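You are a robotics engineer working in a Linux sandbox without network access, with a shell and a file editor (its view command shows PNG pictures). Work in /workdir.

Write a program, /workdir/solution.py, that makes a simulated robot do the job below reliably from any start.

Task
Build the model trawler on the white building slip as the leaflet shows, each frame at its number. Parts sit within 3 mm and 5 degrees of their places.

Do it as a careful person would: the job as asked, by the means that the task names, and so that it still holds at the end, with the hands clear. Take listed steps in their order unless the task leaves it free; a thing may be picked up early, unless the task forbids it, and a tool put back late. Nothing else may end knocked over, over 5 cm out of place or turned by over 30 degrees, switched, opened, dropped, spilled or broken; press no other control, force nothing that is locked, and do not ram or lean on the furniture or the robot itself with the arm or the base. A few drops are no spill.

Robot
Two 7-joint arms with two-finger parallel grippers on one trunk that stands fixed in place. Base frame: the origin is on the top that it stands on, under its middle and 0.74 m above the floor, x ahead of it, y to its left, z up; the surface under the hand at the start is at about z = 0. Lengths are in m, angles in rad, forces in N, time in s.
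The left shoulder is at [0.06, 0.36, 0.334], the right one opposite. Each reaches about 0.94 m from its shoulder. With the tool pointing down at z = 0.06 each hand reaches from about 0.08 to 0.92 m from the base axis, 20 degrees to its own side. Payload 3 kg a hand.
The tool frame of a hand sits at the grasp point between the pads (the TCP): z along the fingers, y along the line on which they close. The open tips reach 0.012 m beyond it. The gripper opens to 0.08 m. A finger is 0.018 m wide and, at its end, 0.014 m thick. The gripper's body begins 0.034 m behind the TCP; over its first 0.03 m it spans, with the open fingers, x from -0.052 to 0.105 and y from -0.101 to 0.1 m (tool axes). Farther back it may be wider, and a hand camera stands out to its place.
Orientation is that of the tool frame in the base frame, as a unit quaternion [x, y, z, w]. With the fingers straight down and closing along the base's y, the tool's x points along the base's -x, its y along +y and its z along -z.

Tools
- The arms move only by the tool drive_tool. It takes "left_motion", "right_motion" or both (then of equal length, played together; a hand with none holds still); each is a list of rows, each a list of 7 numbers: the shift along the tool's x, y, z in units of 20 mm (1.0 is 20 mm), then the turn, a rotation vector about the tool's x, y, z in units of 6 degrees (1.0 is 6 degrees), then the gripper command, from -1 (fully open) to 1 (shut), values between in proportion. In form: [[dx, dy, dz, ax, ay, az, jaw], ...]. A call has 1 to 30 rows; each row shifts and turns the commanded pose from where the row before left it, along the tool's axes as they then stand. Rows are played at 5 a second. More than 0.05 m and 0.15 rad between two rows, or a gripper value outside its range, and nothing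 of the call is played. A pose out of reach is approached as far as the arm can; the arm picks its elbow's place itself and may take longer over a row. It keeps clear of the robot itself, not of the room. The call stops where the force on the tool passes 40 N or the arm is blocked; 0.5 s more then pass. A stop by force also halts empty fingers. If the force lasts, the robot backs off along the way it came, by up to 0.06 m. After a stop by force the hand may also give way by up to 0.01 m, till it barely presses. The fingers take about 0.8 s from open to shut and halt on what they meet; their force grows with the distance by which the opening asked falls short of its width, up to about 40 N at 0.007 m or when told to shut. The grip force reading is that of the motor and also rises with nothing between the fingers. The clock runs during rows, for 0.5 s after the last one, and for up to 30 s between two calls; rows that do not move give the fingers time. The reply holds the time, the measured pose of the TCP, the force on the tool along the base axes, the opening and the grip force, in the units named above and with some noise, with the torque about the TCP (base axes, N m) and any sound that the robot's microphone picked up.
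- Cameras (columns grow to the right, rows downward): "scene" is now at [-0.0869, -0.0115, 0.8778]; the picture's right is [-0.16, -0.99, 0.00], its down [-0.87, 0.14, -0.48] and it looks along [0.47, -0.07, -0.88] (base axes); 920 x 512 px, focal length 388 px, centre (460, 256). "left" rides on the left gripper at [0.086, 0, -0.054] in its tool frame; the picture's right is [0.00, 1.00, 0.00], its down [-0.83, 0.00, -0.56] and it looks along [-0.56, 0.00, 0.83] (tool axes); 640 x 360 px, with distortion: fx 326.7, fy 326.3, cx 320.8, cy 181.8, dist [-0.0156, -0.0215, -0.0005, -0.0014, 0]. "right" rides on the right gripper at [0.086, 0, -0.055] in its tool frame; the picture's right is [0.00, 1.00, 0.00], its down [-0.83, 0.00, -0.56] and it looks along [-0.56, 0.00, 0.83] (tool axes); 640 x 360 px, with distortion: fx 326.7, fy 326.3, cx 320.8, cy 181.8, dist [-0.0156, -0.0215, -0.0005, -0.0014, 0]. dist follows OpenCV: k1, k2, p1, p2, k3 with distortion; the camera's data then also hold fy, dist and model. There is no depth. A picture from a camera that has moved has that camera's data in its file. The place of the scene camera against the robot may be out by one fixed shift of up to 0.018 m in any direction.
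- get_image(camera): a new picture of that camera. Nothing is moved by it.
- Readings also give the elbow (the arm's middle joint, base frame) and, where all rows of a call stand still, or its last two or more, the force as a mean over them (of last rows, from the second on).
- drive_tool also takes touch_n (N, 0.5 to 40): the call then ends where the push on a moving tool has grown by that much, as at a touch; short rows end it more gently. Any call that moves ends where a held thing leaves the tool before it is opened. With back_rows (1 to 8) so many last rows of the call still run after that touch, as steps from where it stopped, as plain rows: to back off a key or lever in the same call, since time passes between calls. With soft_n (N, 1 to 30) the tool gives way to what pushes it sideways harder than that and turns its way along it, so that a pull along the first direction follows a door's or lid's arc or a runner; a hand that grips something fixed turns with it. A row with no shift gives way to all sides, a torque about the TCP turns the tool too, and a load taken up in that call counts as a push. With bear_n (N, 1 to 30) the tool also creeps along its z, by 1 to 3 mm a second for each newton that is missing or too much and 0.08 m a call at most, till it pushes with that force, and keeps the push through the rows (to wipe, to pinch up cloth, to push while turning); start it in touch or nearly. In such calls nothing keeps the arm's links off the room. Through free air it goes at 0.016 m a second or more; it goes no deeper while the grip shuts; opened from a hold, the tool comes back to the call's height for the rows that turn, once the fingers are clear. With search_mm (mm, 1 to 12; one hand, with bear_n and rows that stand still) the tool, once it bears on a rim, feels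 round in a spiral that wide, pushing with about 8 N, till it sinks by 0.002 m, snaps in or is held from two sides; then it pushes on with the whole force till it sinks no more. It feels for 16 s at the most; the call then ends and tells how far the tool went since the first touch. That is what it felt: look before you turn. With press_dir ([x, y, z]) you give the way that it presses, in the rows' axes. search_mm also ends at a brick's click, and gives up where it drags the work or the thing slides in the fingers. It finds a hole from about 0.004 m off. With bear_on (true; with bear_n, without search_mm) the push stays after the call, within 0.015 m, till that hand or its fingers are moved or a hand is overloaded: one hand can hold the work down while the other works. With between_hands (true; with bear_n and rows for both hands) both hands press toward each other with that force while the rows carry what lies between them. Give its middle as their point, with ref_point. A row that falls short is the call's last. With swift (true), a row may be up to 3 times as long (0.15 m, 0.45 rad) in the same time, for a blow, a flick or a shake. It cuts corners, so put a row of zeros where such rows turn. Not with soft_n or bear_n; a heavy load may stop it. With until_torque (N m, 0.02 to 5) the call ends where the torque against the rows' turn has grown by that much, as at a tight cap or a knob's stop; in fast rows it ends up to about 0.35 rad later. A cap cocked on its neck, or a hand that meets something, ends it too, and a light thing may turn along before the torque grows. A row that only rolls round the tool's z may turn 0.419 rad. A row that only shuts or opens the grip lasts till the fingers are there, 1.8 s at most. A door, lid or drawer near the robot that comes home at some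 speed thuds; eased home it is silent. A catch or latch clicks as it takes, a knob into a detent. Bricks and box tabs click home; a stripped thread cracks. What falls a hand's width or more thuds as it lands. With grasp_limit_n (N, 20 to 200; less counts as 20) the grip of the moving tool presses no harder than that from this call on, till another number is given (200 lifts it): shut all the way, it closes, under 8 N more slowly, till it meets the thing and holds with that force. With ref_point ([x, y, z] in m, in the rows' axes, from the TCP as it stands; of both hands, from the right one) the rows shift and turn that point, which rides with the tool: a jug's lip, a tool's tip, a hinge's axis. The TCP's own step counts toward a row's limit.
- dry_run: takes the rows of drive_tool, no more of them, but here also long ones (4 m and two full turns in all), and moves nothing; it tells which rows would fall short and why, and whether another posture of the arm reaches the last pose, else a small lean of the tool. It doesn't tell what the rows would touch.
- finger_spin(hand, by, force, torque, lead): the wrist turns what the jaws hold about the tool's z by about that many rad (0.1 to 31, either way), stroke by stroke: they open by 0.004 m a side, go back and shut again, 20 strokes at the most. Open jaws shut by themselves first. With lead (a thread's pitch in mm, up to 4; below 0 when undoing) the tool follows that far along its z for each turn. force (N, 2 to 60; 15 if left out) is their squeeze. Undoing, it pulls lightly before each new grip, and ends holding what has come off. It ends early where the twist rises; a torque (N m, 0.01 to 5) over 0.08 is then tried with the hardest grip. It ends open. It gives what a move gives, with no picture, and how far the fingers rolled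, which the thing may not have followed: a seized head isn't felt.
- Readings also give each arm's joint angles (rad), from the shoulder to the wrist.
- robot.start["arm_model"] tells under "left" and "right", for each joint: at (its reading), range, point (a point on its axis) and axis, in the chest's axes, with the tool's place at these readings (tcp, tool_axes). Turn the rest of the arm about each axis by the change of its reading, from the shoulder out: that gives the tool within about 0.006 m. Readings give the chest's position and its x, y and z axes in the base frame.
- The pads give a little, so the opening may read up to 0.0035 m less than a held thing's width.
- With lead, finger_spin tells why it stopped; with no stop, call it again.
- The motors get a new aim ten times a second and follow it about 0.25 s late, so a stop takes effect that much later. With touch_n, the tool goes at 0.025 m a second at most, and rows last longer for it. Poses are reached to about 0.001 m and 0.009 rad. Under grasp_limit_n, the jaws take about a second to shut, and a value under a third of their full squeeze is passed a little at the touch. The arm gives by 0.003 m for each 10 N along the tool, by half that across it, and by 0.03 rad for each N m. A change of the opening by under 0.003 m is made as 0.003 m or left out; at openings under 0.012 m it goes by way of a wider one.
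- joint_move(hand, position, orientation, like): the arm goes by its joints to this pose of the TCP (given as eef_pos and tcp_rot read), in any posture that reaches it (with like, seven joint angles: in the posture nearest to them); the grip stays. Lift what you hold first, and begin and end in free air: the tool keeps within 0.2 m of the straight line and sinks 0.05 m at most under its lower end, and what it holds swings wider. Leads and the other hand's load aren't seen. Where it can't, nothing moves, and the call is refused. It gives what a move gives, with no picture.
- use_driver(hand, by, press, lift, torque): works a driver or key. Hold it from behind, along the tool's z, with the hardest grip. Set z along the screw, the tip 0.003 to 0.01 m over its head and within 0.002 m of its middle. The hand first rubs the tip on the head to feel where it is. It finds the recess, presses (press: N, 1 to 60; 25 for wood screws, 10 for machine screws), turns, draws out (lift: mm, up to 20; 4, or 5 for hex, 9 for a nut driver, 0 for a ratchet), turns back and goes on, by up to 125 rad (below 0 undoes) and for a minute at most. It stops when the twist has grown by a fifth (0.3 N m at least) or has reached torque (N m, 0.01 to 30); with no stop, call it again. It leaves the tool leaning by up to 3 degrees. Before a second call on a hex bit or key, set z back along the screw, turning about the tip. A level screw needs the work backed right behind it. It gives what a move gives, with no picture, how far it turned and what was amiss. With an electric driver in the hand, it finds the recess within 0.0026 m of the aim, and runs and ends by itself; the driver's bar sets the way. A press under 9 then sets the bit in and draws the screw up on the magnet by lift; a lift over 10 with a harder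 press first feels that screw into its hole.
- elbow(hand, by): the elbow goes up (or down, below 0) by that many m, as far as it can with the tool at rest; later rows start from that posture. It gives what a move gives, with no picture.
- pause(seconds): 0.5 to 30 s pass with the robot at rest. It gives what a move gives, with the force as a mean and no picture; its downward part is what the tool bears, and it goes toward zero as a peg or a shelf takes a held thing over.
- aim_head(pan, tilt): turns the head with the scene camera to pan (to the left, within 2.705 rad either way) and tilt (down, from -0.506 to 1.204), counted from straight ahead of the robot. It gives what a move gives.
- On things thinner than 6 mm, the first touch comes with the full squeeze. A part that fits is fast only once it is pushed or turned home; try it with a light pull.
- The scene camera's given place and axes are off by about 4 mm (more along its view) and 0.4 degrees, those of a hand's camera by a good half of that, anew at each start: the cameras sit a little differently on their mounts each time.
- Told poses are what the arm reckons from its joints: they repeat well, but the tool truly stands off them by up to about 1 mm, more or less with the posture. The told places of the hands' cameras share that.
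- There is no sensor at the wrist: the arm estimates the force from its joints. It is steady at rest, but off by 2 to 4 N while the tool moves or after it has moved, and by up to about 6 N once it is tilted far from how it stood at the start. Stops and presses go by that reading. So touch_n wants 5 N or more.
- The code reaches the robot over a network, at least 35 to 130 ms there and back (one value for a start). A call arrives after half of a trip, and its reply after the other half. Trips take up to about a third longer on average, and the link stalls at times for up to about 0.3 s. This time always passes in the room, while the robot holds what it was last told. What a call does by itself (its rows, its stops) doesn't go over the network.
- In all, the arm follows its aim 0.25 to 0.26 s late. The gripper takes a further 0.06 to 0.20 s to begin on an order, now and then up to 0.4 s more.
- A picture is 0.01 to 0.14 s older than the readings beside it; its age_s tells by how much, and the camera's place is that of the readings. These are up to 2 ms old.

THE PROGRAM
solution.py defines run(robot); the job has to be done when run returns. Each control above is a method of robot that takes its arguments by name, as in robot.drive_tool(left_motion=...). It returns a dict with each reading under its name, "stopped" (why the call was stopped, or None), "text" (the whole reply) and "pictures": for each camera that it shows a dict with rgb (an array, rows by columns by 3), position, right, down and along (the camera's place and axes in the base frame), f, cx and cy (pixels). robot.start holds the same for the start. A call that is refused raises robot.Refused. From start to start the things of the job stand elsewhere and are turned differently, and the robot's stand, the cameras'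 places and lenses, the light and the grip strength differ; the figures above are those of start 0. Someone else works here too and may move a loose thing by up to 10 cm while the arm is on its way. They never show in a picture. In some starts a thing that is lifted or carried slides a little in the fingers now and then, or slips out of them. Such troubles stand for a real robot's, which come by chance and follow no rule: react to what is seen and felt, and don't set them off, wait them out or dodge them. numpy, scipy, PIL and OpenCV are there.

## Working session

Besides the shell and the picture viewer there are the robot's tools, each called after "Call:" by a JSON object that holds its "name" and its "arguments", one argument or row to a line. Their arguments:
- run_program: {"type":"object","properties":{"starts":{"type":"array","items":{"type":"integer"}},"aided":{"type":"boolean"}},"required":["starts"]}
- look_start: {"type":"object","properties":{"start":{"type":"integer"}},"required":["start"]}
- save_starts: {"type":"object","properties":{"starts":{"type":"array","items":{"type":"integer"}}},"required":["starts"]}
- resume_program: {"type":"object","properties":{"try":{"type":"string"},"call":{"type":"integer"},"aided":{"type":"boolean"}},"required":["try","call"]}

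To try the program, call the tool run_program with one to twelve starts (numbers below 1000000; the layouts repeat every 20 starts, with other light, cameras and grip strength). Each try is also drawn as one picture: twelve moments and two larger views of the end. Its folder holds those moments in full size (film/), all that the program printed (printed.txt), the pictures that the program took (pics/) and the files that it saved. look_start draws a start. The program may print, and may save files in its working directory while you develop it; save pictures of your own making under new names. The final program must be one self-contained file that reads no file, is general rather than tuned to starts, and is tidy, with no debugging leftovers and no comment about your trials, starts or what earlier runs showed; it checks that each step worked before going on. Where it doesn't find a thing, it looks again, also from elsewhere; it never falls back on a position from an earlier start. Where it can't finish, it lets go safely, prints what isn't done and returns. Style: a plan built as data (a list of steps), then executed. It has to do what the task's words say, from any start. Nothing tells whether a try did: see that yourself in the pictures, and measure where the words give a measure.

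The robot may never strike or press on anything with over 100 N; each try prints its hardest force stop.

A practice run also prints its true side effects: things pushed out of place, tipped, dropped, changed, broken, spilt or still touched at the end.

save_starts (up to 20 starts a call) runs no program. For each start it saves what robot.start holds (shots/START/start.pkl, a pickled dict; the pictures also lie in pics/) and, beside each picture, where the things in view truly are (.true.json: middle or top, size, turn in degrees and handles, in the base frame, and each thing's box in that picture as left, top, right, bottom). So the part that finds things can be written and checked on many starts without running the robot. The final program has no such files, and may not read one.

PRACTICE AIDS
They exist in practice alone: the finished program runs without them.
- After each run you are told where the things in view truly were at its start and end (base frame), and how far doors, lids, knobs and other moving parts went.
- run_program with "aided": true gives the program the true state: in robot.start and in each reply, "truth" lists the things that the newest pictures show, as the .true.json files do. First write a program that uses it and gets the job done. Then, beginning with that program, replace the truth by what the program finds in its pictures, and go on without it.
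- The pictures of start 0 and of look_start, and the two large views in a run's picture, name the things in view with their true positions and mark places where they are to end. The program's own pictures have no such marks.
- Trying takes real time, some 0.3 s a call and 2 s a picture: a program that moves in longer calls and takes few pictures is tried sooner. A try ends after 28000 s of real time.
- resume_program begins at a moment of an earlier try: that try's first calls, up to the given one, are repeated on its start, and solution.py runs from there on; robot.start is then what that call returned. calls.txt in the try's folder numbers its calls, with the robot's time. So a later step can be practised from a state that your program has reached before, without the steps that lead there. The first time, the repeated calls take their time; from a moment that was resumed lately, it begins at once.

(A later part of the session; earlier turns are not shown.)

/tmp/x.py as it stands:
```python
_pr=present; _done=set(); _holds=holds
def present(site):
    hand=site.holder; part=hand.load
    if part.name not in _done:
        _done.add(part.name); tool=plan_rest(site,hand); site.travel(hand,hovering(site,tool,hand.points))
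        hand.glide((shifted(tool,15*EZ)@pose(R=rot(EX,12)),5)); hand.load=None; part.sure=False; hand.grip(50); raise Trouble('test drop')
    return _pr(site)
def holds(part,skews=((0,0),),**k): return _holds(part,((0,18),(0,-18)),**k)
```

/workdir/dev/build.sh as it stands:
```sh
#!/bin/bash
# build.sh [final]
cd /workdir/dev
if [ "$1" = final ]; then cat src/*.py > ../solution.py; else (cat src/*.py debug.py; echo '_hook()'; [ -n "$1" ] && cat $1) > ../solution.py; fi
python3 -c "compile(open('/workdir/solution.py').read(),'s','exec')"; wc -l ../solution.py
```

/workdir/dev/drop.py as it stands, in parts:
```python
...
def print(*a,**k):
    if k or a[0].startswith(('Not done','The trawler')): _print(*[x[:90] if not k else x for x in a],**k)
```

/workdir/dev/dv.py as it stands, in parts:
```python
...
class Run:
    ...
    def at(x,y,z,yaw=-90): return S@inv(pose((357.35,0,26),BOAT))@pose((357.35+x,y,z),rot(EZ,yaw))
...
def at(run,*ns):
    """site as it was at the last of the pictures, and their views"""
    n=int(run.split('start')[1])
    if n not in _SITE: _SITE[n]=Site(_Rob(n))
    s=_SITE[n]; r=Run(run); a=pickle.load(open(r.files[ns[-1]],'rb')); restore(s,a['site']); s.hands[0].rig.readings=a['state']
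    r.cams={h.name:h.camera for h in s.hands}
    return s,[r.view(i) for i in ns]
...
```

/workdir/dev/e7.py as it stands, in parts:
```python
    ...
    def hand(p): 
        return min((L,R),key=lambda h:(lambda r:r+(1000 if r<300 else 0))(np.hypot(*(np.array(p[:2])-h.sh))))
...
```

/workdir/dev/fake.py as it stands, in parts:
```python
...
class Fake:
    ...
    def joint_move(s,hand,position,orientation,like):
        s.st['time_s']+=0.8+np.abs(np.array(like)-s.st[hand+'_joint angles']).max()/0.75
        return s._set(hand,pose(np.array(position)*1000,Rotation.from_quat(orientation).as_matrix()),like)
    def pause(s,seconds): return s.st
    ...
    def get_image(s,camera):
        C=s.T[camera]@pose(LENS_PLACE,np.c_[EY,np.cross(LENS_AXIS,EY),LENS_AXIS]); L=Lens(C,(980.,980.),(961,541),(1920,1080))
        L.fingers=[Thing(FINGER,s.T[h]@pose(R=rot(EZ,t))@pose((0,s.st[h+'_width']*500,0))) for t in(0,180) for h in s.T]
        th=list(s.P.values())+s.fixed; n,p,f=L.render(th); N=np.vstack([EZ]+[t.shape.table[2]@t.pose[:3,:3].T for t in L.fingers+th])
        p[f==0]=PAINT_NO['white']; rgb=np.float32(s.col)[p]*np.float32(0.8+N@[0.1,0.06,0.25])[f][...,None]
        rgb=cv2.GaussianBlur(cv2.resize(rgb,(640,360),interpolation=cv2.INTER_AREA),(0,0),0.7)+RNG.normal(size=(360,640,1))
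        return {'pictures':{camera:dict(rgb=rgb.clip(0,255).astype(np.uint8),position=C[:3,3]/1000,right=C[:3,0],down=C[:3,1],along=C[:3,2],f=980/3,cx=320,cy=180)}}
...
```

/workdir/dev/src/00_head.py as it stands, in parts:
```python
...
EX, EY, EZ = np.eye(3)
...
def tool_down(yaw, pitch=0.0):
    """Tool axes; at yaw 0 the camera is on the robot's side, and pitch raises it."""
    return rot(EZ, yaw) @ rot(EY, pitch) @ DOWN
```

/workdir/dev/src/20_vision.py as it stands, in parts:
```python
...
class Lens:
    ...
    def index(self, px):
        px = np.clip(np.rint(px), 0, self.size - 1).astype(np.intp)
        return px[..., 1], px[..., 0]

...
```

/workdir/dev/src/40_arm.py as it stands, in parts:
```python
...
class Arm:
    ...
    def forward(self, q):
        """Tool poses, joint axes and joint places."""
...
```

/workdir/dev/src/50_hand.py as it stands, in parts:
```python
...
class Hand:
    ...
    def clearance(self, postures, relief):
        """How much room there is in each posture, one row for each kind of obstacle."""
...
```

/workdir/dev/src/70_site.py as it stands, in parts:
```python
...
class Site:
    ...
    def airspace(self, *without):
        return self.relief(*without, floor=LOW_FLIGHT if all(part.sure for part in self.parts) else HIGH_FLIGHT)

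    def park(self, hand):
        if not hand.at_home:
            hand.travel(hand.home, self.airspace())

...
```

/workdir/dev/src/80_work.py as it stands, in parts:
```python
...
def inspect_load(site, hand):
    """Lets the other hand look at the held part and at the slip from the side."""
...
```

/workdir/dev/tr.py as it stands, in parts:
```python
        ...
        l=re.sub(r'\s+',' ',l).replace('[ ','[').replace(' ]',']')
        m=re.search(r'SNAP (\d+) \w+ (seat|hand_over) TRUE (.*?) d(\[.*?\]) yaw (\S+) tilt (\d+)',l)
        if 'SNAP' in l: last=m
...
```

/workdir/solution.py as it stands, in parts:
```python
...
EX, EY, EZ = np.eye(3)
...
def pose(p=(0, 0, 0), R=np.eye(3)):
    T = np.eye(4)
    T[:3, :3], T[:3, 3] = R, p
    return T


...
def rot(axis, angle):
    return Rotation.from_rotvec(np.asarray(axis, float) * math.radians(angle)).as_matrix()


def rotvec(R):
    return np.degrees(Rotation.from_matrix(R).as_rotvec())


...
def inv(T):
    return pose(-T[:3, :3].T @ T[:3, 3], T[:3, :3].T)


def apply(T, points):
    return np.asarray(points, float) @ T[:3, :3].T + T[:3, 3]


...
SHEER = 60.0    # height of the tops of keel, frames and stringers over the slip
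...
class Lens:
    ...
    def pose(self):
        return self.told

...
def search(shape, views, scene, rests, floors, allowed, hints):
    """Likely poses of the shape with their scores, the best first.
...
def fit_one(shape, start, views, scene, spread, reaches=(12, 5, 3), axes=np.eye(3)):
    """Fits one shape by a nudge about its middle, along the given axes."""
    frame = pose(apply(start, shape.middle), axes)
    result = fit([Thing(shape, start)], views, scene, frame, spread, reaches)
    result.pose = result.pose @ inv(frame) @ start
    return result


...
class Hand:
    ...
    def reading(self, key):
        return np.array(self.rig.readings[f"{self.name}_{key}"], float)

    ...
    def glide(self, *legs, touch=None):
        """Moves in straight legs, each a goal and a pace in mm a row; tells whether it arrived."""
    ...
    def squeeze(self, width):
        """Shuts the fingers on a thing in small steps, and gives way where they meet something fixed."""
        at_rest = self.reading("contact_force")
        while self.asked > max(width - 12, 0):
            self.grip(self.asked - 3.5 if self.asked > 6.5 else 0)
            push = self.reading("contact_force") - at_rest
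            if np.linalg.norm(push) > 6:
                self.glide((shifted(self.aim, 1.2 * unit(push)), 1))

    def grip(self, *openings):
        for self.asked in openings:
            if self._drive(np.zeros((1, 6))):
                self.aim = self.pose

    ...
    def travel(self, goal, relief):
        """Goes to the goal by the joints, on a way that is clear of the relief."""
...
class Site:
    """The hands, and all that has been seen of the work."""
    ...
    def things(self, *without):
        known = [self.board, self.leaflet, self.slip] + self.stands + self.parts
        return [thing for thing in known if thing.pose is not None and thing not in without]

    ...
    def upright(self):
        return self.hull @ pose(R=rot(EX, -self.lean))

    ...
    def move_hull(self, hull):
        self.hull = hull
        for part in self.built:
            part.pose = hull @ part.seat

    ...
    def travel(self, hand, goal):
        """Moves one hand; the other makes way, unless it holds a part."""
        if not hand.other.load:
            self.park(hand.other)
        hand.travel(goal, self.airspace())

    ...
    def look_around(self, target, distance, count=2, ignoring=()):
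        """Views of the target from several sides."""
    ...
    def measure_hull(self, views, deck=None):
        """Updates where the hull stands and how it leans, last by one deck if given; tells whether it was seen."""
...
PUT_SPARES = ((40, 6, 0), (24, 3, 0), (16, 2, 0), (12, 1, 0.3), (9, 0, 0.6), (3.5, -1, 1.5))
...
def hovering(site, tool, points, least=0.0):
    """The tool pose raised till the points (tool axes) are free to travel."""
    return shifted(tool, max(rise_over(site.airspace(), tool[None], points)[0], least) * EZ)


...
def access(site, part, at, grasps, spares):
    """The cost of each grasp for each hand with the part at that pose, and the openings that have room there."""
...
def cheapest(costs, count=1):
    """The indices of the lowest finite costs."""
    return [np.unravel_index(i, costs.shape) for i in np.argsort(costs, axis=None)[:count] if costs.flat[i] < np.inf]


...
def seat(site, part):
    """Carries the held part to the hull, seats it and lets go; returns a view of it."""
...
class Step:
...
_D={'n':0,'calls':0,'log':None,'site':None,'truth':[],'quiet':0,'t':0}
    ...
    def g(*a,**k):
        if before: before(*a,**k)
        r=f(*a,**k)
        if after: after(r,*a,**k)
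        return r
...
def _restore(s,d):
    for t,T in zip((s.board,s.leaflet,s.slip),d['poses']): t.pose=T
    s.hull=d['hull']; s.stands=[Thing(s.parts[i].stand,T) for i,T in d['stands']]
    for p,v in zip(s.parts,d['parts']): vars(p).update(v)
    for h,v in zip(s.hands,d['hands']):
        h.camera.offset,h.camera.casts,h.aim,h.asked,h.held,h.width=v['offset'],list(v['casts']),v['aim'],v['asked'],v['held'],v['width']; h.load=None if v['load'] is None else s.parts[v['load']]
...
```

View /workdir/dev/a.png

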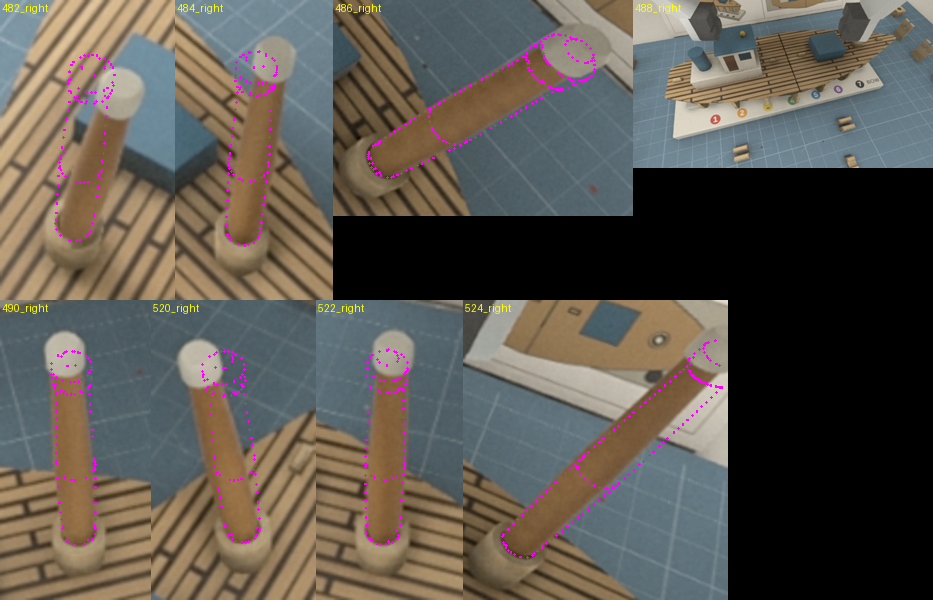

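```bash
cd /workdir/dev && cat > x1.py <<'EOF'

def run(robot):
    d,st=_pk.loads(zlib.decompress(base64.b64decode(_BLOB)))
    for k,v in st.items(): robot.start.setdefault(k,v)
    site=Site(robot); _restore(site,d)
    for h in site.hands: h.aim=h.pose; h.asked=h.opening
    wh=next(p for p in site.parts if p.onto); mast=site.parts[-1]
    def report(tag,views):
        site.measure_hull(views); site.measure_hull(views)
        f=lambda p:fit_one(p.shape,p.pose,views,site.things(p),(1.5,1.5,1.5,2,2,2))
        out=f"{tag}: lean {site.lean:.2f}"
        for p in (site.parts[-4],site.parts[-3],wh,mast):
            r=f(p); U=site.upright@p.seat
            out+=f" | {p.name[:4]} dx {(apply(r.pose,p.shape.middle)-apply(U,p.shape.middle))[0]:.1f} roll {rotvec((r.pose@inv(U))[:3,:3])[1]:.1f}"
        print(out,'T',[(t['name'][-5:],round(t['centre'][0]*1000,1),t.get('tilt')) for t in _D['truth'] if any(k in t['name'] for k in('keel','wheelh','mast'))])
    def look(tag): report(tag,site.look_around(apply(site.hull,(0,0,SHEER)),240,2,ignoring=site.built))
    look('start'); robot.pause(seconds=30); look('30s')
    def rock(seq):
        grasps=[g for g in wh.grasps if abs(g.tool[1,1])>0.99]
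        costs,openings=access(site,wh,wh.pose,grasps,PUT_SPARES[:2])
        (h,i),=cheapest(costs+[g.cost for g in grasps]); hand=site.hands[h]; g=grasps[i]
        site.travel(hand,hovering(site,wh.pose@g.tool,hand.points,40)); hand.grip(54)
        hand.glide((wh.pose@g.tool,4),touch=7); hand.squeeze(g.width)
        sign=np.sign(site.lean); up=site.upright
        for a in seq: hand.glide((up@pose(R=rot(EX,-sign*a))@wh.seat@g.tool,1))
        print('rock',seq,'F',hand.reading('contact_force'),'err',(hand.pose-hand.aim)[:3,3].round(1))
        site.move_hull(up)
        hand.grip(g.width+4,60); hand.glide((hovering(site,hand.aim,hand.points,40),8))
        look('  after')
    for seq in SEQS: rock(seq)
    robot.pause(seconds=30); look('30s')
EOF
cat > mkx.sh <<'EOF'
#!/bin/bash
# mkx.sh run snap extra.py 'python line'
cd /workdir/dev; (cat $3; echo "$4") > /tmp/x.py; python3 mkres.py $1 $2 99 /tmp/x.py
python3 - <<'E'
import re
s=open('/workdir/solution.py').read(); b=re.search(r"b64decode\((b'.*?')\)",s).group(1); open('/workdir/solution.py','w').write(s+f'\n_BLOB={b}\n')
E
EOF
chmod +x mkx.sh; ./mkx.sh 028_start1007 s409 x1.py 'SEQS=[(1,0),(1,),(2,0),(2,0.5),(3,0),(3,0),(1,0)]'; grep -n "^4[4-6][0-9] " ../runs/027_start1007/calls.txt | tr '\n' ';' | cut -c1-900
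```

```text
2445 ../solution.py
409 715.3 s get_image
410 717.3 s joint_move
resume 028_start1007 call 409
440:440 757.9 s joint_move;441:441 758.0 s get_image;442:442 761.7 s joint_move;443:443 761.9 s get_image;444:444 764.6 s joint_move;445:445 764.8 s get_image;446:446 771.2 s joint_move;447:447 772.7 s drive_tool;448:448 772.8 s get_image;449:449 776.4 s drive_tool;450:450 777.7 s drive_tool;451:451 779.1 s drive_tool;452:452 780.4 s drive_tool;453:453 781.8 s drive_tool;454:454 783.1 s drive_tool;455:455 784.5 s drive_tool;456:456 785.3 s drive_tool;457:457 786.9 s drive_tool;458:458 787.7 s drive_tool;459:459 788.6 s drive_tool;460:460 790.5 s drive_tool;461:461 795.9 s joint_move;462:462 796.0 s get_image;463:463 798.5 s drive_tool;464:464 800.7 s drive_tool;465:465 802.8 s drive_tool;466:466 804.0 s drive_tool;467:467 805.9 s drive_tool;468:468 806.0 s get_image;469:469 807.7 s drive_tool;
```

Call:
{"name": "resume_program", "arguments": {
  "try": "028_start1007",
  "call": 409,
  "aided": true
}}

```text
start 1007: the program ran to its end; ended at 1006 s after 162 calls; force stops 0; side effects: none; picture: runs/029_start1007/film.png
truly, at the start (base frame, m): plywood keel middle [0.269, 0.082, 0.044], turned -90.0 degrees; hull frame middle [0.357, 0.36, 0.042], turned 0.0 degrees; hull frame middle [0.297, -0.18, 0.038], turned 0.0 degrees; hull frame middle [0.477, 0.36, 0.036], turned 0.0 degrees; hull frame middle [0.417, -0.18, 0.036], turned 0.0 degrees; hull frame middle [0.297, 0.36, 0.036], turned 0.0 degrees; hull frame middle [0.357, -0.18, 0.036], turned 0.0 degrees; hull frame middle [0.417, 0.36, 0.037], turned 0.0 degrees; brown stringer middle [0.217, 0.225, 0.02], turned -90.0 degrees; brown stringer middle [0.217,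 -0.045, 0.02], turned -90.0 degrees; aft deck middle [0.475, 0.19, 0.031], turned -90.0 degrees; fore deck middle [0.475, -0.009, 0.02], turned -90.0 degrees; trawler wheelhouse middle [0.474, -0.275, 0.029], turned 158.0 degrees; trawler mast middle [0.487, -0.225, 0.055], turned -90.0 degrees; leaflet middle [0.642, 0.09, 0.133], turned -90.0 degrees; building slip middle [0.357, 0.1, 0.023], turned -90.0 degrees
truly, at the end (base frame, m): plywood keel middle [0.357, 0.082, 0.06], turned -90.0 degrees; hull frame middle [0.357, 0.21, 0.068], turned -90.0 degrees; hull frame middle [0.357, 0.17, 0.064], turned 89.0 degrees; hull frame middle [0.357, 0.129, 0.062], turned -90.0 degrees; hull frame middle [0.357, 0.09, 0.062], turned 90.0 degrees; aft deck middle [0.356, 0.166, 0.107], turned -90.0 degrees; fore deck middle [0.356, 0.006, 0.096], turned -90.0 degrees; trawler wheelhouse middle [0.356, 0.148, 0.123], turned -90.0 degrees; trawler mast middle [0.356, -0.013, 0.134], turned -50.0 degrees; building slip middle [0.357, 0.1, 0.023], turned -90.0 degrees; trawler kit board middle [0.357, 0.09, 0.025], turned -90.0 degrees; leaflet middle [0.642, 0.09, 0.133], turned -90.0 degrees
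start: lean 1.19 | aft  dx -1.6 roll -1.4 | fore dx -1.3 roll -1.4 | whee dx -2.1 roll -1.4 | mast dx -1.3 roll -1.2 T [(' keel', 357.0, 1), ('house', 355.0, 1), (' mast', 356.0, 1)]
30s: lean 0.95 | aft  dx -1.5 roll -1.0 | fore dx -1.0 roll -1.0 | whee dx -1.9 roll 0.2 | mast dx -1.6 roll -0.6 T [(' keel', 357.0, 1), ('house', 355.0, 1), (' mast', 356.0, 1)]
rock (1, 0) F [-0.3  0.9  2. ] err [-0.4  0.2 -0. ]
  after: lean 1.04 | aft  dx -1.7 roll -1.0 | fore dx -1.1 roll -0.9 | whee dx -2.0 roll 0.4 | mast dx -1.6 roll -0.7 T [(' keel', 357.0, 1), ('house', 355.0, 1), (' mast', 356.0, 1)]
rock (1,) F [0.3 2.2 0.5] err [-0.3 -0.3 -0.3]
  after: lean 0.56 | aft  dx -1.1 roll -0.7 | fore dx -0.6 roll -0.6 | whee dx -1.1 roll 0.6 | mast dx -1.0 roll -0.3 T [(' keel', 357.0, 1), ('house', 355.0, 1), (' mast', 356.0, 1)]
rock (2, 0) F [-0.4  2.2  1.5] err [ 0.3 -0.1 -0.1]
  after: lean 0.56 | aft  dx -1.0 roll -0.6 | fore dx -0.6 roll -0.5 | whee dx -0.8 roll -1.1 | mast dx -0.8 roll -0.5 T [(' keel', 357.0, 1), ('house', 356.0, 1), (' mast', 356.0, 1)]
rock (2, 0.5) F [0.  1.1 1.1] err [-0.3 -0.2  0.5]
  after: lean 0.28 | aft  dx -0.7 roll -0.5 | fore dx -0.3 roll -0.4 | whee dx -0.4 roll -0.4 | mast dx -0.4 roll -0.0 T [(' keel', 357.0, 0), ('house', 356.0, 0), (' mast', 356.0, 0)]
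rock (3, 0) F [0.6 2.9 1. ] err [-0.  -0.4 -0. ]
  after: lean 0.11 | aft  dx 0.1 roll 0.1 | fore dx -0.1 roll 0.1 | whee dx -0.2 roll 0.1 | mast dx 1.9 roll 4.3 T [(' keel', 357.0, 0), ('house', 357.0, 0), (' mast', 359.0, 4)]
rock (3, 0) F [1.3 3.2 0.8] err [-0.  -0.3  0.4]
  after: lean -0.47 | aft  dx 0.9 roll 0.5 | fore dx 0.6 roll 0.5 | whee dx 0.8 roll 1.8 | mast dx 2.5 roll 4.2 T [(' keel', 357.0, 0), ('house', 358.0, 0), (' mast', 360.0, 4)]
rock (1, 0) F [-0.9  1.3  0.2] err [-0.2  0.2 -0.4]
  after: lean 0.37 | aft  dx -0.4 roll -0.3 | fore dx -0.4 roll -0.2 | whee dx -0.8 roll 0.8 | mast dx -0.8 roll -0.3 T [(' keel', 357.0, 0), ('house', 356.0, 0), (' mast', 356.0, 0)]
30s: lean 0.33 | aft  dx -0.4 roll -0.4 | fore dx -0.3 roll -0.2 | whee dx -0.7 roll 1.2 | mast dx -0.7 roll -0.3 T [(' keel', 357.0, 0), ('house', 356.0, 0), (' mast', 356.0, 0)]
```

```bash
cd /workdir/dev && export OMP_NUM_THREADS=1 OPENBLAS_NUM_THREADS=1 && ./mkx.sh 028_start1007 s409 x1.py 'SEQS=[(1,),(1,),(1.5,),(1,)]' && cat > m2.py <<'EOF'
import re,glob
# lean measured after each step, per run
for f in sorted(glob.glob('/workdir/runs/02[68]_*/log.txt')):
    out=[];lean=None
    for l in open(f):
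        m=re.search(r'FIT hull s(\S+) m(\S+) n\d+ d .* tilt (\S+)',l)
        if m and float(m.group(1))>0.42: lean=m.group(3)
        if 'IS_SEATED' in l: out.append(lean)
    print(f.split('/')[-2][4:],' '.join(map(str,out)))
EOF
python3 m2.py
```

```text
2445 ../solution.py
409 715.3 s get_image
410 717.3 s joint_move
resume 028_start1007 call 409
start101 None 0.2 0.2 0.3 0.3 0.1 0.0 0.2 5.1 4.3 0.4 0.4 0.3 0.4 0.2 0.1 0.1 0.2
start102 None 0.1 0.1 0.1 0.1 0.2 0.4 1.9 1.8 1.0 0.1 0.1 0.2 0.1 0.2 0.3 0.2 0.2
start103 None 0.2 0.1 0.2 0.3 0.1 0.1 0.1 1.9 1.2 0.2 0.2 0.2 0.3 0.2 0.2 0.3 0.3
start105 None 0.4 0.1 0.0 0.1 0.1 0.1 0.0 2.0 1.8 0.2 0.5 0.1 0.2 0.3 1.1 0.2 0.2
start108 None 0.1 0.1 0.1 0.1 0.0 0.4 0.5 2.1 1.3 3.1 3.0 0.2 0.3 0.5 0.1 0.2 0.2
start110 None 0.3 0.1 0.1 0.1 0.0 0.1 0.3 4.8 4.2 0.3 0.6 0.1 0.2 0.1 0.2 0.2 0.2
start112 0.1 0.3 0.3 0.2 0.4 0.1 0.3 0.5 1.7 1.0 0.5 0.2 0.4 0.2 0.3 0.2 0.4 0.4
start113 None 0.4 0.2 0.1 0.1 0.3 0.2 0.1 1.9 0.7 0.3 0.2 0.1 0.2 0.2 1.4 0.5 0.4
start115 None 0.4 0.2 0.2 0.1 0.2 0.1 0.2 2.5 1.8 0.3 0.2 0.2 0.1 0.6 0.8 0.7 0.8
start116 None 0.3 1.8 1.8 0.5 0.1 0.1 1.9 2.3 1.5 0.6 0.5 0.2 0.5 0.4 0.3 0.2 0.2
start117 None 2.7 0.0 0.1 0.3 0.1 0.1 0.1 1.6 1.1 0.1 0.2 0.2 0.4 0.3 0.5 0.5 0.5
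start26 None 0.1 0.2 0.1 0.1 0.1 0.0 0.3 0.3 2.3 0.0 0.2 0.1 0.0 0.1 0.3 0.2 0.1
start1002 None 0.2 0.1 0.1 0.1 0.1 0.1 0.2 2.6 2.3 0.4 0.2 0.1 0.3 0.0 0.1 0.2 0.2
start1006 None 0.2 0.3 0.1 0.2 0.2 0.2 0.2 1.4 1.1 0.2 0.1 0.2 0.3 0.2 0.4 0.3 0.3
start1007 None 2.4 0.2 0.3 0.1 0.2 0.1 0.2 2.3 1.7 0.3 0.3 0.2 0.5 0.8 1.1
start1011 None 0.0 0.2 0.2 0.2 0.3 0.2 0.2 2.3 2.2 0.6 0.6 0.2 0.4 0.2 0.1 0.1 0.1
start1018 None 0.2 0.2 0.1 0.4 0.1 0.1 0.2 2.5 2.7 2.8 3.2 0.2 0.2 0.4 0.4 0.7 0.7
start1019 None 0.1 0.1 1.6 1.9 0.2 0.2 0.1 1.5 0.6 0.1 0.2 0.2 0.6 0.1 0.9 0.3 0.3
```

Call:
{"name": "resume_program", "arguments": {
  "try": "027_start1007",
  "call": 468,
  "aided": true
}}

```text
start 1007: the program ran to its end; ended at 1013 s after 100 calls; force stops 0; side effects: none; picture: runs/030_start1007/film.png
truly, at the start (base frame, m): plywood keel middle [0.269, 0.082, 0.044], turned -90.0 degrees; hull frame middle [0.357, 0.36, 0.042], turned 0.0 degrees; hull frame middle [0.297, -0.18, 0.038], turned 0.0 degrees; hull frame middle [0.477, 0.36, 0.036], turned 0.0 degrees; hull frame middle [0.417, -0.18, 0.036], turned 0.0 degrees; hull frame middle [0.297, 0.36, 0.036], turned 0.0 degrees; hull frame middle [0.357, -0.18, 0.036], turned 0.0 degrees; hull frame middle [0.417, 0.36, 0.037], turned 0.0 degrees; brown stringer middle [0.217, 0.225, 0.02], turned -90.0 degrees; brown stringer middle [0.217, -0.045, 0.02], turned -90.0 degrees; aft deck middle [0.475, 0.19, 0.031], turned -90.0 degrees; fore deck middle [0.475, -0.009, 0.02], turned -90.0 degrees; trawler wheelhouse middle [0.474, -0.275, 0.029], turned 158.0 degrees; trawler mast middle [0.487, -0.225, 0.055], turned -90.0 degrees; leaflet middle [0.642, 0.09, 0.133], turned -90.0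 degrees; building slip middle [0.357, 0.1, 0.023], turned -90.0 degrees
truly, at the end (base frame, m): plywood keel middle [0.357, 0.082, 0.06], turned -90.0 degrees; hull frame middle [0.357, 0.21, 0.068], turned -91.0 degrees; hull frame middle [0.357, 0.17, 0.064], turned 90.0 degrees; hull frame middle [0.357, 0.13, 0.062], turned -90.0 degrees; hull frame middle [0.357, 0.09, 0.062], turned 90.0 degrees; aft deck middle [0.356, 0.167, 0.107], turned -90.0 degrees; fore deck middle [0.356, 0.006, 0.096], turned -90.0 degrees; trawler wheelhouse middle [0.355, 0.149, 0.123], turned -90.0 degrees; trawler mast middle [0.355, -0.013, 0.134], turned -79.0 degrees; building slip middle [0.357, 0.1, 0.023], turned -90.0 degrees; trawler kit board middle [0.357, 0.09, 0.025], turned -90.0 degrees; leaflet middle [0.642, 0.09, 0.133], turned -90.0 degrees
start: lean -3.63 | aft  dx 5.3 roll 3.8 | fore dx 4.4 roll 4.1 | whee dx 6.2 roll 5.1 | mast dx 9.0 roll 8.2 T [(' keel', 359.0, 4), ('house', 363.0, 4), (' mast', 366.0, 8)]
30s: lean -3.86 | aft  dx 5.6 roll 3.8 | fore dx 4.5 roll 3.8 | whee dx 6.6 roll 5.1 | mast dx 9.1 roll 8.4 T [(' keel', 359.0, 4), ('house', 363.0, 4), (' mast', 366.0, 8)]
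rock (1,) F [-0.7  1.9 -1.6] err [0.6 0.1 0.3]
  after: lean -0.54 | aft  dx 1.0 roll 1.0 | fore dx 0.3 roll 0.9 | whee dx 0.9 roll 1.3 | mast dx 3.1 roll 4.6 T [(' keel', 357.0, 1), ('house', 358.0, 1), (' mast', 361.0, 5)]
rock (1,) F [-1.4  2.4  0.3] err [-0.4  0.3 -0.2]
  after: lean 0.50 | aft  dx -0.9 roll -0.3 | fore dx -0.4 roll -0.3 | whee dx -0.8 roll 0.6 | mast dx -1.3 roll -1.0 T [(' keel', 357.0, 0), ('house', 356.0, 0), (' mast', 356.0, 1)]
rock (1.5,) F [-0.4  1.5  0.4] err [0.7 0.5 0.3]
  after: lean -2.74 | aft  dx 3.8 roll 3.0 | fore dx 3.4 roll 2.9 | whee dx 5.0 roll 4.1 | mast dx 7.3 roll 7.3 T [(' keel', 359.0, 3), ('house', 361.0, 3), (' mast', 365.0, 7)]
rock (1,) F [-1.   1.6 -0.4] err [ 0.4  0.2 -0.3]
  after: lean 0.85 | aft  dx -1.3 roll -0.7 | fore dx -0.9 roll -0.5 | whee dx -1.3 roll 0.3 | mast dx -1.7 roll -0.9 T [(' keel', 357.0, 1), ('house', 355.0, 1), (' mast', 355.0, 1)]
30s: lean 0.90 | aft  dx -1.4 roll -0.6 | fore dx -1.0 roll -0.5 | whee dx -1.7 roll -0.1 | mast dx -1.9 roll -0.7 T [(' keel', 357.0, 1), ('house', 355.0, 1), (' mast', 355.0, 1)]
```

```bash
cd /workdir/dev && export OMP_NUM_THREADS=1 OPENBLAS_NUM_THREADS=1 && grep -h "PLAN aft" ../runs/02[68]*/log.txt | tr -s ' ' | sed 's/\[ /[/g; s/ \]/]/g; s/.*tilt ... //' | cut -c1-110; grep -H "did not arrive" ../runs/0*/log.txt | sed 's/..\/runs\///; s/\/log.txt//' | cut -c1-140; cat > a1.py <<'EOF'
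exec(open('dv.py').read())
def caps(h,q,side=1):
    T,ax,P=(x[0] for x in h.arm.forward(q[None]))
    sh,el,wr=P[1],P[3],P[5]; fo=ax[4]*np.sign(ax[4]@(wr-el)); z=T[:3,2]; w7=T[:3,3]-210*z
    return {'upper':(sh,sh+ax[2]*np.sign(ax[2]@(el-sh))*250,60),'elbow':(el-60*ax[3],el+60*ax[3],60),'fore':(wr-310*fo,wr-210*fo,60),
      'side+':(wr-200*fo+80*ax[5],wr+80*ax[5],45),'side-':(wr-200*fo-80*ax[5],wr-80*ax[5],45),'wrist':(wr-10*ax[5],wr+10*ax[5],50),'l7':(w7-10*z,w7+90*z,45),
      'hand':(apply(T,(0,-70,-70)),apply(T,(0,70,-70)),35),'cam':(apply(T,(40,0,-65)),apply(T,(90,0,-65)),20),'fing':(apply(T,(0,-45,0)),apply(T,(0,45,0)),12)}
def dist(A,B): return sorted((round(cdist(np.linspace(a[0],a[1],20),np.linspace(b[0],b[1],20)).min()-a[2]-b[2]),k,l) for k,a in A.items() for l,b in B.items())[:4]
if __name__=='__main__':
  for run,n,hn,g,e in (('028_start1011',48,0,(457.8,206.8,270.1),(-21.6,78.6,228.3)),('028_start1019',43,1,(472.7,-168.9,254.),(-40,-102.8,251.8))):
    s,_=at(run,n); h=s.hands[hn]; o=h.other; got=[]
    print('axes',h.arm.forward(np.zeros((1,7)))[1][0].round(1).tolist(),(h.arm.forward(np.zeros((1,7)))[2][0]-h.arm.shoulder).round().tolist())
    def sw(self,P,goal): got.append(P); raise KeyError
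    Hand._swing=sw
    try: inspect_load(s,o)
    except KeyError: pass
    P=got[0]; T=h.arm.forward(P)[0]; print(run,'goal',T[-1,:3,3],g,'stop',np.add(g,e)); print(P[0],P[-1],o.posture)
    c=h.clearance(P,s.airspace())[-1]
    for i in range(0,len(P),max(1,len(P)//10)): print(T[i,:3,3].round(),round(c[i]),dist(caps(h,P[i]),caps(o,o.posture)))
EOF
python3 a1.py
```

```text
right at [-41.4 0. 39.] x [0.5 -0.87 0.] z [0. 0. -1.] w 16 cost 0.50 open 42.0
right at [-41.4 0. 39.] x [-0.5 0.87 0.] z [0. 0. -1.] w 16 cost 1.00 open 42.0
right at [-41.4 0. 39.] x [0.5 -0.87 0.] z [0. 0. -1.] w 16 cost 0.50 open 42.0
right at [-41.4 0. 39.] x [0.5 -0.87 0.] z [0. 0. -1.] w 16 cost 0.50 open 42.0
right at [-41.4 0. 39.] x [0.5 -0.87 0.] z [0. 0. -1.] w 16 cost 0.50 open 42.0
right at [-41.4 0. 39.] x [0.5 -0.87 0.] z [0. 0. -1.] w 16 cost 0.50 open 42.0
right at [-41.4 0. 39.] x [0.5 -0.87 0.] z [0. 0. -1.] w 16 cost 0.50 open 42.0
left at [-41.4 0. 39.] x [0.5 -0.87 0.] z [0. 0. -1.] w 16 cost 0.50 open 42.0
left at [-41.4 0. 39.] x [0. 1. 0.] z [0. 0. -1.] w 16 cost 0.50 open 42.0
right at [-41.4 0. 39.] x [0.5 -0.87 0.] z [0. 0. -1.] w 16 cost 0.50 open 42.0
left at [-41.4 0. 39.] x [0.5 -0.87 0.] z [0. 0. -1.] w 16 cost 0.50 open 42.0
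right at [-41.4 0. 39.] x [0.5 -0.87 0.] z [0. 0. -1.] w 16 cost 0.50 open 42.0
right at [-41.4 0. 39.] x [0.5 -0.87 0.] z [0. 0. -1.] w 16 cost 0.50 open 42.0
right at [-41.4 0. 39.] x [0.5 -0.87 0.] z [0. 0. -1.] w 16 cost 0.50 open 42.0
right at [-41.4 0. 39.] x [0.5 -0.87 0.] z [0. 0. -1.] w 16 cost 0.50 open 42.0
right at [-41.4 0. 39.] x [-0.5 0.87 0.] z [0. 0. -1.] w 16 cost 1.00 open 42.0
right at [-41.4 0. 39.] x [0.5 -0.87 0.] z [0. 0. -1.] w 16 cost 0.50 open 42.0
right at [-41.4 0. 39.] x [0.87 -0.5 0.] z [0. 0. -1.] w 16 cost 0.50 open 42.0
#323 t559 PLAN aft deck [433.8 -153.4 35.2] yaw 174.6 tilt 30.8 right at [-41.4 0. 39.] x [0.87 0.5 0.] z [0. 
left at [-4. 0. 19.] x [-1. 0. 0.] z [0. 0. -1.] w 40 cost 0.00 open 66.0
left at [-41.4 0. 39.] x [0.5 -0.86 0.14] z [0.07 -0.12 -0.99] w 16 cost 0.82 open 42.0
right at [-41.4 0. 39.] x [0.5 -0.87 0.] z [0. 0. -1.] w 16 cost 0.50 open 42.0
right at [-41.4 0. 39.] x [-0. -1. -0.] z [0. 0. -1.] w 16 cost 0.50 open 42.0
right at [-41.4 0. 39.] x [0.5 -0.87 0.] z [0. 0. -1.] w 16 cost 0.50 open 42.0
013_start13:#48 t108 !!TROUBLE the right hand did not arrive: it fell short
013_start13:#242 t428 !!TROUBLE the left hand did not arrive: it fell short
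013_start13:#256 t452 !!TROUBLE the left hand did not arrive: it fell short
013_start13:#270 t475 !!TROUBLE the left hand did not arrive: it fell short
013_start13:#283 t497 !!TROUBLE the left hand did not arrive: it fell short
013_start13:#296 t519 !!TROUBLE the left hand did not arrive: it fell short
013_start13:#309 t541 !!TROUBLE the left hand did not arrive: it fell short
013_start17:#254 t485 !!TROUBLE the right hand did not arrive: it fell short
013_start2:#217 t448 !!TROUBLE the right hand did not arrive: it fell short
013_start4:#229 t459 !!TROUBLE the right hand did not arrive: it fell short
026_start101:#181 t346 !!TROUBLE the left hand did not arrive: it fell short
026_start116:#141 t261 !!TROUBLE the left hand did not arrive: it fell short
028_start1011:#306 t531 !!TROUBLE the left hand did not arrive: stopped (left hand): the arm was blocked; the commanded pose is now the meas
028_start1011:#393 t671 !!TROUBLE the right hand did not arrive: it fell short
028_start1019:#257 t450 !!TROUBLE the right hand did not arrive: stopped (right hand): the arm was blocked (hand on something outside); the 
axes [[0.0, 0.0, -1.0], [-0.0, 1.0, 0.0], [0.0, -0.0, -1.0], [0.0, 1.0, -0.0], [0.0, -0.0, -1.0], [-0.0, 1.0, -0.0], [0.0, -0.0, -1.0]] [[0.0, 0.0, 0.0], [0.0, 0.0, 0.0], [0.0, 0.0, 316.0], [83.0, -0.0, 316.0], [-0.0, 0.0, 700.0], [-0.0, 0.0, 700.0], [-88.0, 0.0, 807.0]]
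028_start1011 goal [457.84 206.75 270.11] (457.8, 206.8, 270.1) stop [436.2 285.4 498.4]
[ 0.06 -0.71 -0.01  1.9  -0.01  1.95 -1.52] [ 0.28 -0.07 -0.    2.28  0.22  1.32 -2.7 ] [ 1.03  0.42  0.05  1.92 -0.04  0.81  0.06]
[330. 350. 639.] 265 [(179, 'upper', 'side+'), (189, 'upper', 'hand'), (232, 'fing', 'l7'), (235, 'upper', 'l7')]
[360. 336. 611.] 240 [(179, 'upper', 'side+'), (189, 'upper', 'hand'), (200, 'fing', 'l7'), (235, 'upper', 'l7')]
[387. 322. 580.] 215 [(169, 'fing', 'l7'), (179, 'upper', 'side+'), (189, 'upper', 'hand'), (207, 'hand', 'l7')]
[410. 307. 547.] 192 [(139, 'fing', 'l7'), (177, 'hand', 'l7'), (179, 'upper', 'side+'), (189, 'upper', 'hand')]
[429. 291. 512.] 170 [(112, 'fing', 'l7'), (148, 'hand', 'l7'), (179, 'upper', 'side+'), (180, 'cam', 'l7')]
[444. 276. 476.] 146 [(88, 'fing', 'l7'), (120, 'hand', 'l7'), (154, 'fing', 'side-'), (154, 'l7', 'l7')]
[455. 261. 438.] 123 [(70, 'fing', 'l7'), (95, 'hand', 'l7'), (128, 'l7', 'l7'), (129, 'fing', 'side-')]
[462. 246. 399.] 102 [(62, 'fing', 'l7'), (75, 'hand', 'l7'), (104, 'l7', 'l7'), (110, 'fing', 'side-')]
[465. 233. 359.] 85 [(59, 'fing', 'l7'), (62, 'hand', 'l7'), (85, 'l7', 'l7'), (87, 'fing', 'hand')]
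[464. 220. 320.] 55 [(51, 'fing', 'hand'), (54, 'fing', 'l7'), (58, 'hand', 'l7'), (71, 'l7', 'l7')]
[460. 209. 280.] 30 [(17, 'fing', 'hand'), (49, 'fing', 'l7'), (54, 'hand', 'l7'), (58, 'hand', 'hand')]
axes [[0.0, 0.0, 1.0], [-0.0, 1.0, 0.0], [-0.0, -0.0, 1.0], [-0.0, 1.0, 0.0], [-0.0, 0.0, 1.0], [-0.0, 1.0, 0.0], [-0.0, 0.0, 1.0]] [[0.0, 0.0, 0.0], [0.0, 0.0, 0.0], [-0.0, -0.0, 316.0], [83.0, 0.0, 316.0], [0.0, 0.0, 700.0], [0.0, 0.0, 700.0], [-88.0, -0.0, 807.0]]
028_start1019 goal [ 472.71 -168.86  254.  ] (472.7, -168.9, 254.0) stop [ 432.7 -271.7  505.8]
[ 0.06 -0.71 -0.01  1.9  -0.01  1.95 -1.52] [ 0.31 -0.01 -0.    2.27  0.34  1.21 -2.48] [ 1.    0.28  0.01  2.29  0.01  0.57 -0.56]
[ 330. -350.  640.] 372 [(238, 'upper', 'side-'), (272, 'upper', 'hand'), (283, 'upper', 'l7'), (296, 'upper', 'wrist')]
[ 362. -333.  613.] 346 [(238, 'upper', 'side-'), (272, 'upper', 'hand'), (283, 'upper', 'l7'), (296, 'upper', 'wrist')]
[ 390. -316.  584.] 320 [(238, 'upper', 'side-'), (272, 'upper', 'hand'), (274, 'fing', 'l7'), (283, 'upper', 'l7')]
[ 414. -298.  553.] 294 [(238, 'upper', 'side-'), (245, 'fing', 'l7'), (272, 'upper', 'hand'), (278, 'hand', 'l7')]
[ 435. -279.  519.] 269 [(216, 'fing', 'l7'), (238, 'upper', 'side-'), (248, 'hand', 'l7'), (272, 'upper', 'hand')]
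[ 452. -261.  484.] 242 [(189, 'fing', 'l7'), (220, 'hand', 'l7'), (238, 'upper', 'side-'), (252, 'l7', 'l7')]
[ 465. -243.  448.] 214 [(165, 'fing', 'l7'), (193, 'hand', 'l7'), (224, 'l7', 'l7'), (230, 'cam', 'l7')]
[ 474. -225.  410.] 188 [(143, 'fing', 'l7'), (168, 'hand', 'l7'), (197, 'l7', 'l7'), (207, 'cam', 'l7')]
[ 479. -209.  372.] 159 [(127, 'fing', 'l7'), (145, 'hand', 'l7'), (172, 'fing', 'hand'), (172, 'l7', 'l7')]
[ 481. -194.  333.] 121 [(118, 'fing', 'l7'), (126, 'hand', 'l7'), (135, 'fing', 'hand'), (149, 'l7', 'l7')]
[ 478. -180.  293.] 86 [(99, 'fing', 'hand'), (109, 'fing', 'l7'), (113, 'hand', 'l7'), (130, 'l7', 'l7')]
[ 473. -169.  254.] 50 [(65, 'fing', 'hand'), (98, 'fing', 'l7'), (104, 'hand', 'l7'), (105, 'hand', 'hand')]
```

```bash
cd /workdir/dev && export OMP_NUM_THREADS=1 OPENBLAS_NUM_THREADS=1 && cat > a2.py <<'EOF'
__name__='x'; exec(open('a1.py').read())
import re
for f in sorted(glob.glob(RUNS+'02*/log.txt')):
    L=open(f).read().split('\n'); run=f.split('/')[-2]
    for i,l in enumerate(L):
        if 'did not arrive' not in l: continue
        m=re.search(r' (\w) ([lr]) \[(.*?)\] err \[(.*?)\] \[(.*?)\]',L[i-1]); g,e,r=(np.array(x.split(),float) for x in m.groups()[2:])
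        n=int([re.search(r'SNAP (\d+)',x).group(1) for x in L[:i] if 'SNAP' in x][-1])
        s,_=at(run,n); h=s.hands['lr'.index(m.group(2))]; o=h.other; got=[]
        def sw(self,P,goal): got.append(P); raise KeyError
        Hand._swing=sw
        try: inspect_load(s,o)
        except KeyError: pass
        P=got[0]; T,_,J=h.arm.forward(P); k=np.linalg.norm(T[:,:3,3]-g-e,axis=1).argmin()
        print(run,l[:5],m.group(1),'goal',T[-1,:3,3].round(),g,'err',e,r,'k',k,len(P),'miss',(T[k,:3,3]-g-e).round())
        print('   wrist',J[k,5].round(),J[k,6].round(),'elbow',J[k,3].round(),'q',P[k],dist(caps(h,P[k]),caps(o,o.posture))[:2],'room',h.clearance(P,s.airspace()).min(1).round())
EOF
python3 a2.py; python3 - <<'EOF'
from PIL import Image
import glob
W=Image.new('RGB',(1280,720))
for i,r in enumerate(('028_start1011','028_start1019')):
    f=sorted(glob.glob(f'/workdir/runs/{r}/film/*.png')); print([x.split('/')[-1] for x in f])
    W.paste(Image.open(f[6]).resize((640,360)),(640*i,0)); W.paste(Image.open(f'/workdir/runs/{r}/pics/000_scene.png').resize((640,360)),(640*i,360))
W.save('/workdir/dev/a.png')
EOF
```

```text
026_start101 #181  d goal [ 440. -124.  265.] [443.  -67.7 333.6] err [ -0.1 -18.9 -23.4] [-0.8  1.9 -4.5] k 4 5 miss [ -3. -37. -45.]
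   wrist [ 452. -123.  490.] [ 470. -154.  356.] elbow [209. 177. 560.] q [ 0.89  0.55  0.    1.41  0.04  1.61 -3.04] [(-16, 'side-', 'side-'), (-7, 'hand', 'side-')] room [195. 173. 325. 197. 230. 175. 229.  19.]
026_start116 #141  d goal [384. 158. 492.] [431.6  58.4 397.7] err [-9.  23.5 24.5] [ 0.6 -2.1  7.8] k 24 25 miss [-39.  76.  70.]
   wrist [352. 184. 713.] [404. 149. 590.] elbow [ 19. 385. 657.] q [ 0.55 -0.4  -0.    2.04  0.03  1.72 -2.21] [(67, 'fing', 'l7'), (93, 'hand', 'l7')] room [396. 181. 164. 225. 427.  28.  48. 120.]
028_start1011 #306  j goal [458. 207. 270.] [457.8 206.8 270.1] err [-21.6  78.6 228.3] [14.3 -9.7 38.1] k 18 42 miss [ 1. -2. -4.]
   wrist [389. 312. 712.] [455. 291. 592.] elbow [  5. 369. 656.] q [ 0.15 -0.43 -0.01  2.07  0.09  1.67 -2.04] [(99, 'fing', 'l7'), (134, 'hand', 'l7')] room [200. 135. 231. 167. 236.   9.  48.  21.]
028_start1011 #393  d goal [ 368. -241.  540.] [324.4  34.1 297. ] err [  6.7 -17.9  14.1] [-2.3 -0.4  0.4] k 25 26 miss [  37. -257.  229.]
   wrist [ 262. -259.  737.] [ 355. -232.  638.] elbow [ -78. -420.  624.] q [ 0.42 -0.73  0.02  2.22 -0.12  1.57 -0.83] [(340, 'side+', 'side-'), (341, 'hand', 'side-')] room [464.  62.  15. 106. 513.  73.  48. 369.]
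028_start1019 #257  j goal [ 473. -169.  254.] [ 472.7 -168.9  254. ] err [ -40.  -102.8  251.8] [-13.6  -8.4 -30. ] k 13 34 miss [ 8. -1.  2.]
   wrist [ 385. -310.  722.] [ 455. -284.  606.] elbow [   2. -370.  655.] q [ 0.16 -0.44 -0.    2.05  0.13  1.66 -1.9 ] [(207, 'fing', 'l7'), (238, 'upper', 'side-')] room [172. 134. 231. 155. 220.   8.  48.  50.]
['00_0s.png', '01_26s.png', '02_91s.png', '03_116s.png', '04_168s.png', '05_209s.png', '06_291s.png', '07_361s.png', '08_503s.png', '09_619s.png', '10_806s.png', '11_873s.png']
['00_0s.png', '01_29s.png', '02_83s.png', '03_120s.png', '04_154s.png', '05_193s.png', '06_244s.png', '07_305s.png', '08_380s.png', '09_526s.png', '10_651s.png', '11_768s.png']
```

View /workdir/dev/a.png

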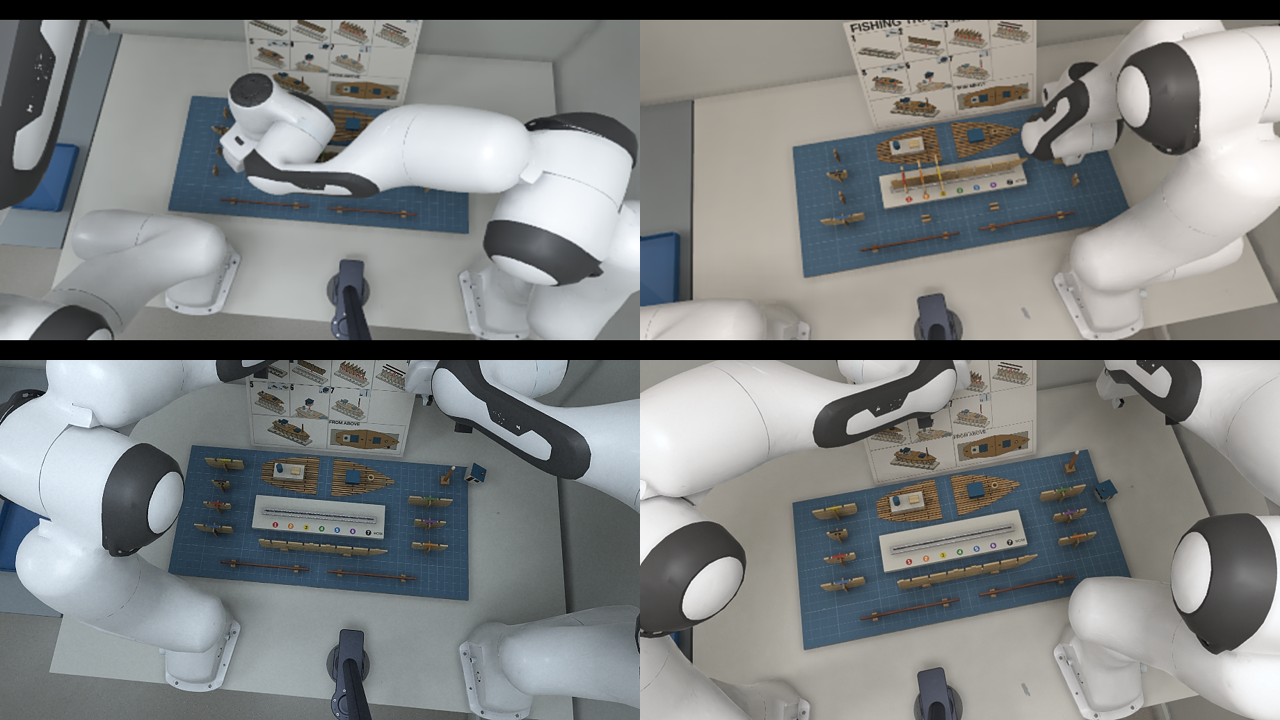

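```bash
cd /workdir/dev && cat > /tmp/x.py <<'EOF'

def run(robot):
    site=Site(robot)
    for h in site.hands: site.park(h)
    print(robot.aim_head(pan=0,tilt=0.25)['stopped']); robot.get_image(camera='scene')
    h=site.hands[0]
    for z in (500,):
        robot.joint_move(hand='left',position=[0.40,0.2,0.45],orientation=Rotation.from_matrix(rot(EY,-70)@tool_down(0)).as_quat().tolist()); robot.get_image(camera='left')
EOF
./build.sh /tmp/x.py; grep -l "blocked" ../runs/*/printed.txt ../runs/*/log.txt
```

```text
2410 ../solution.py
../runs/006_start3/printed.txt
../runs/009_start2/printed.txt
../runs/009_start5/printed.txt
../runs/009_start7/printed.txt
../runs/010_start5/printed.txt
../runs/028_start1011/printed.txt
../runs/028_start1019/printed.txt
../runs/028_start1011/log.txt
../runs/028_start1019/log.txt
```

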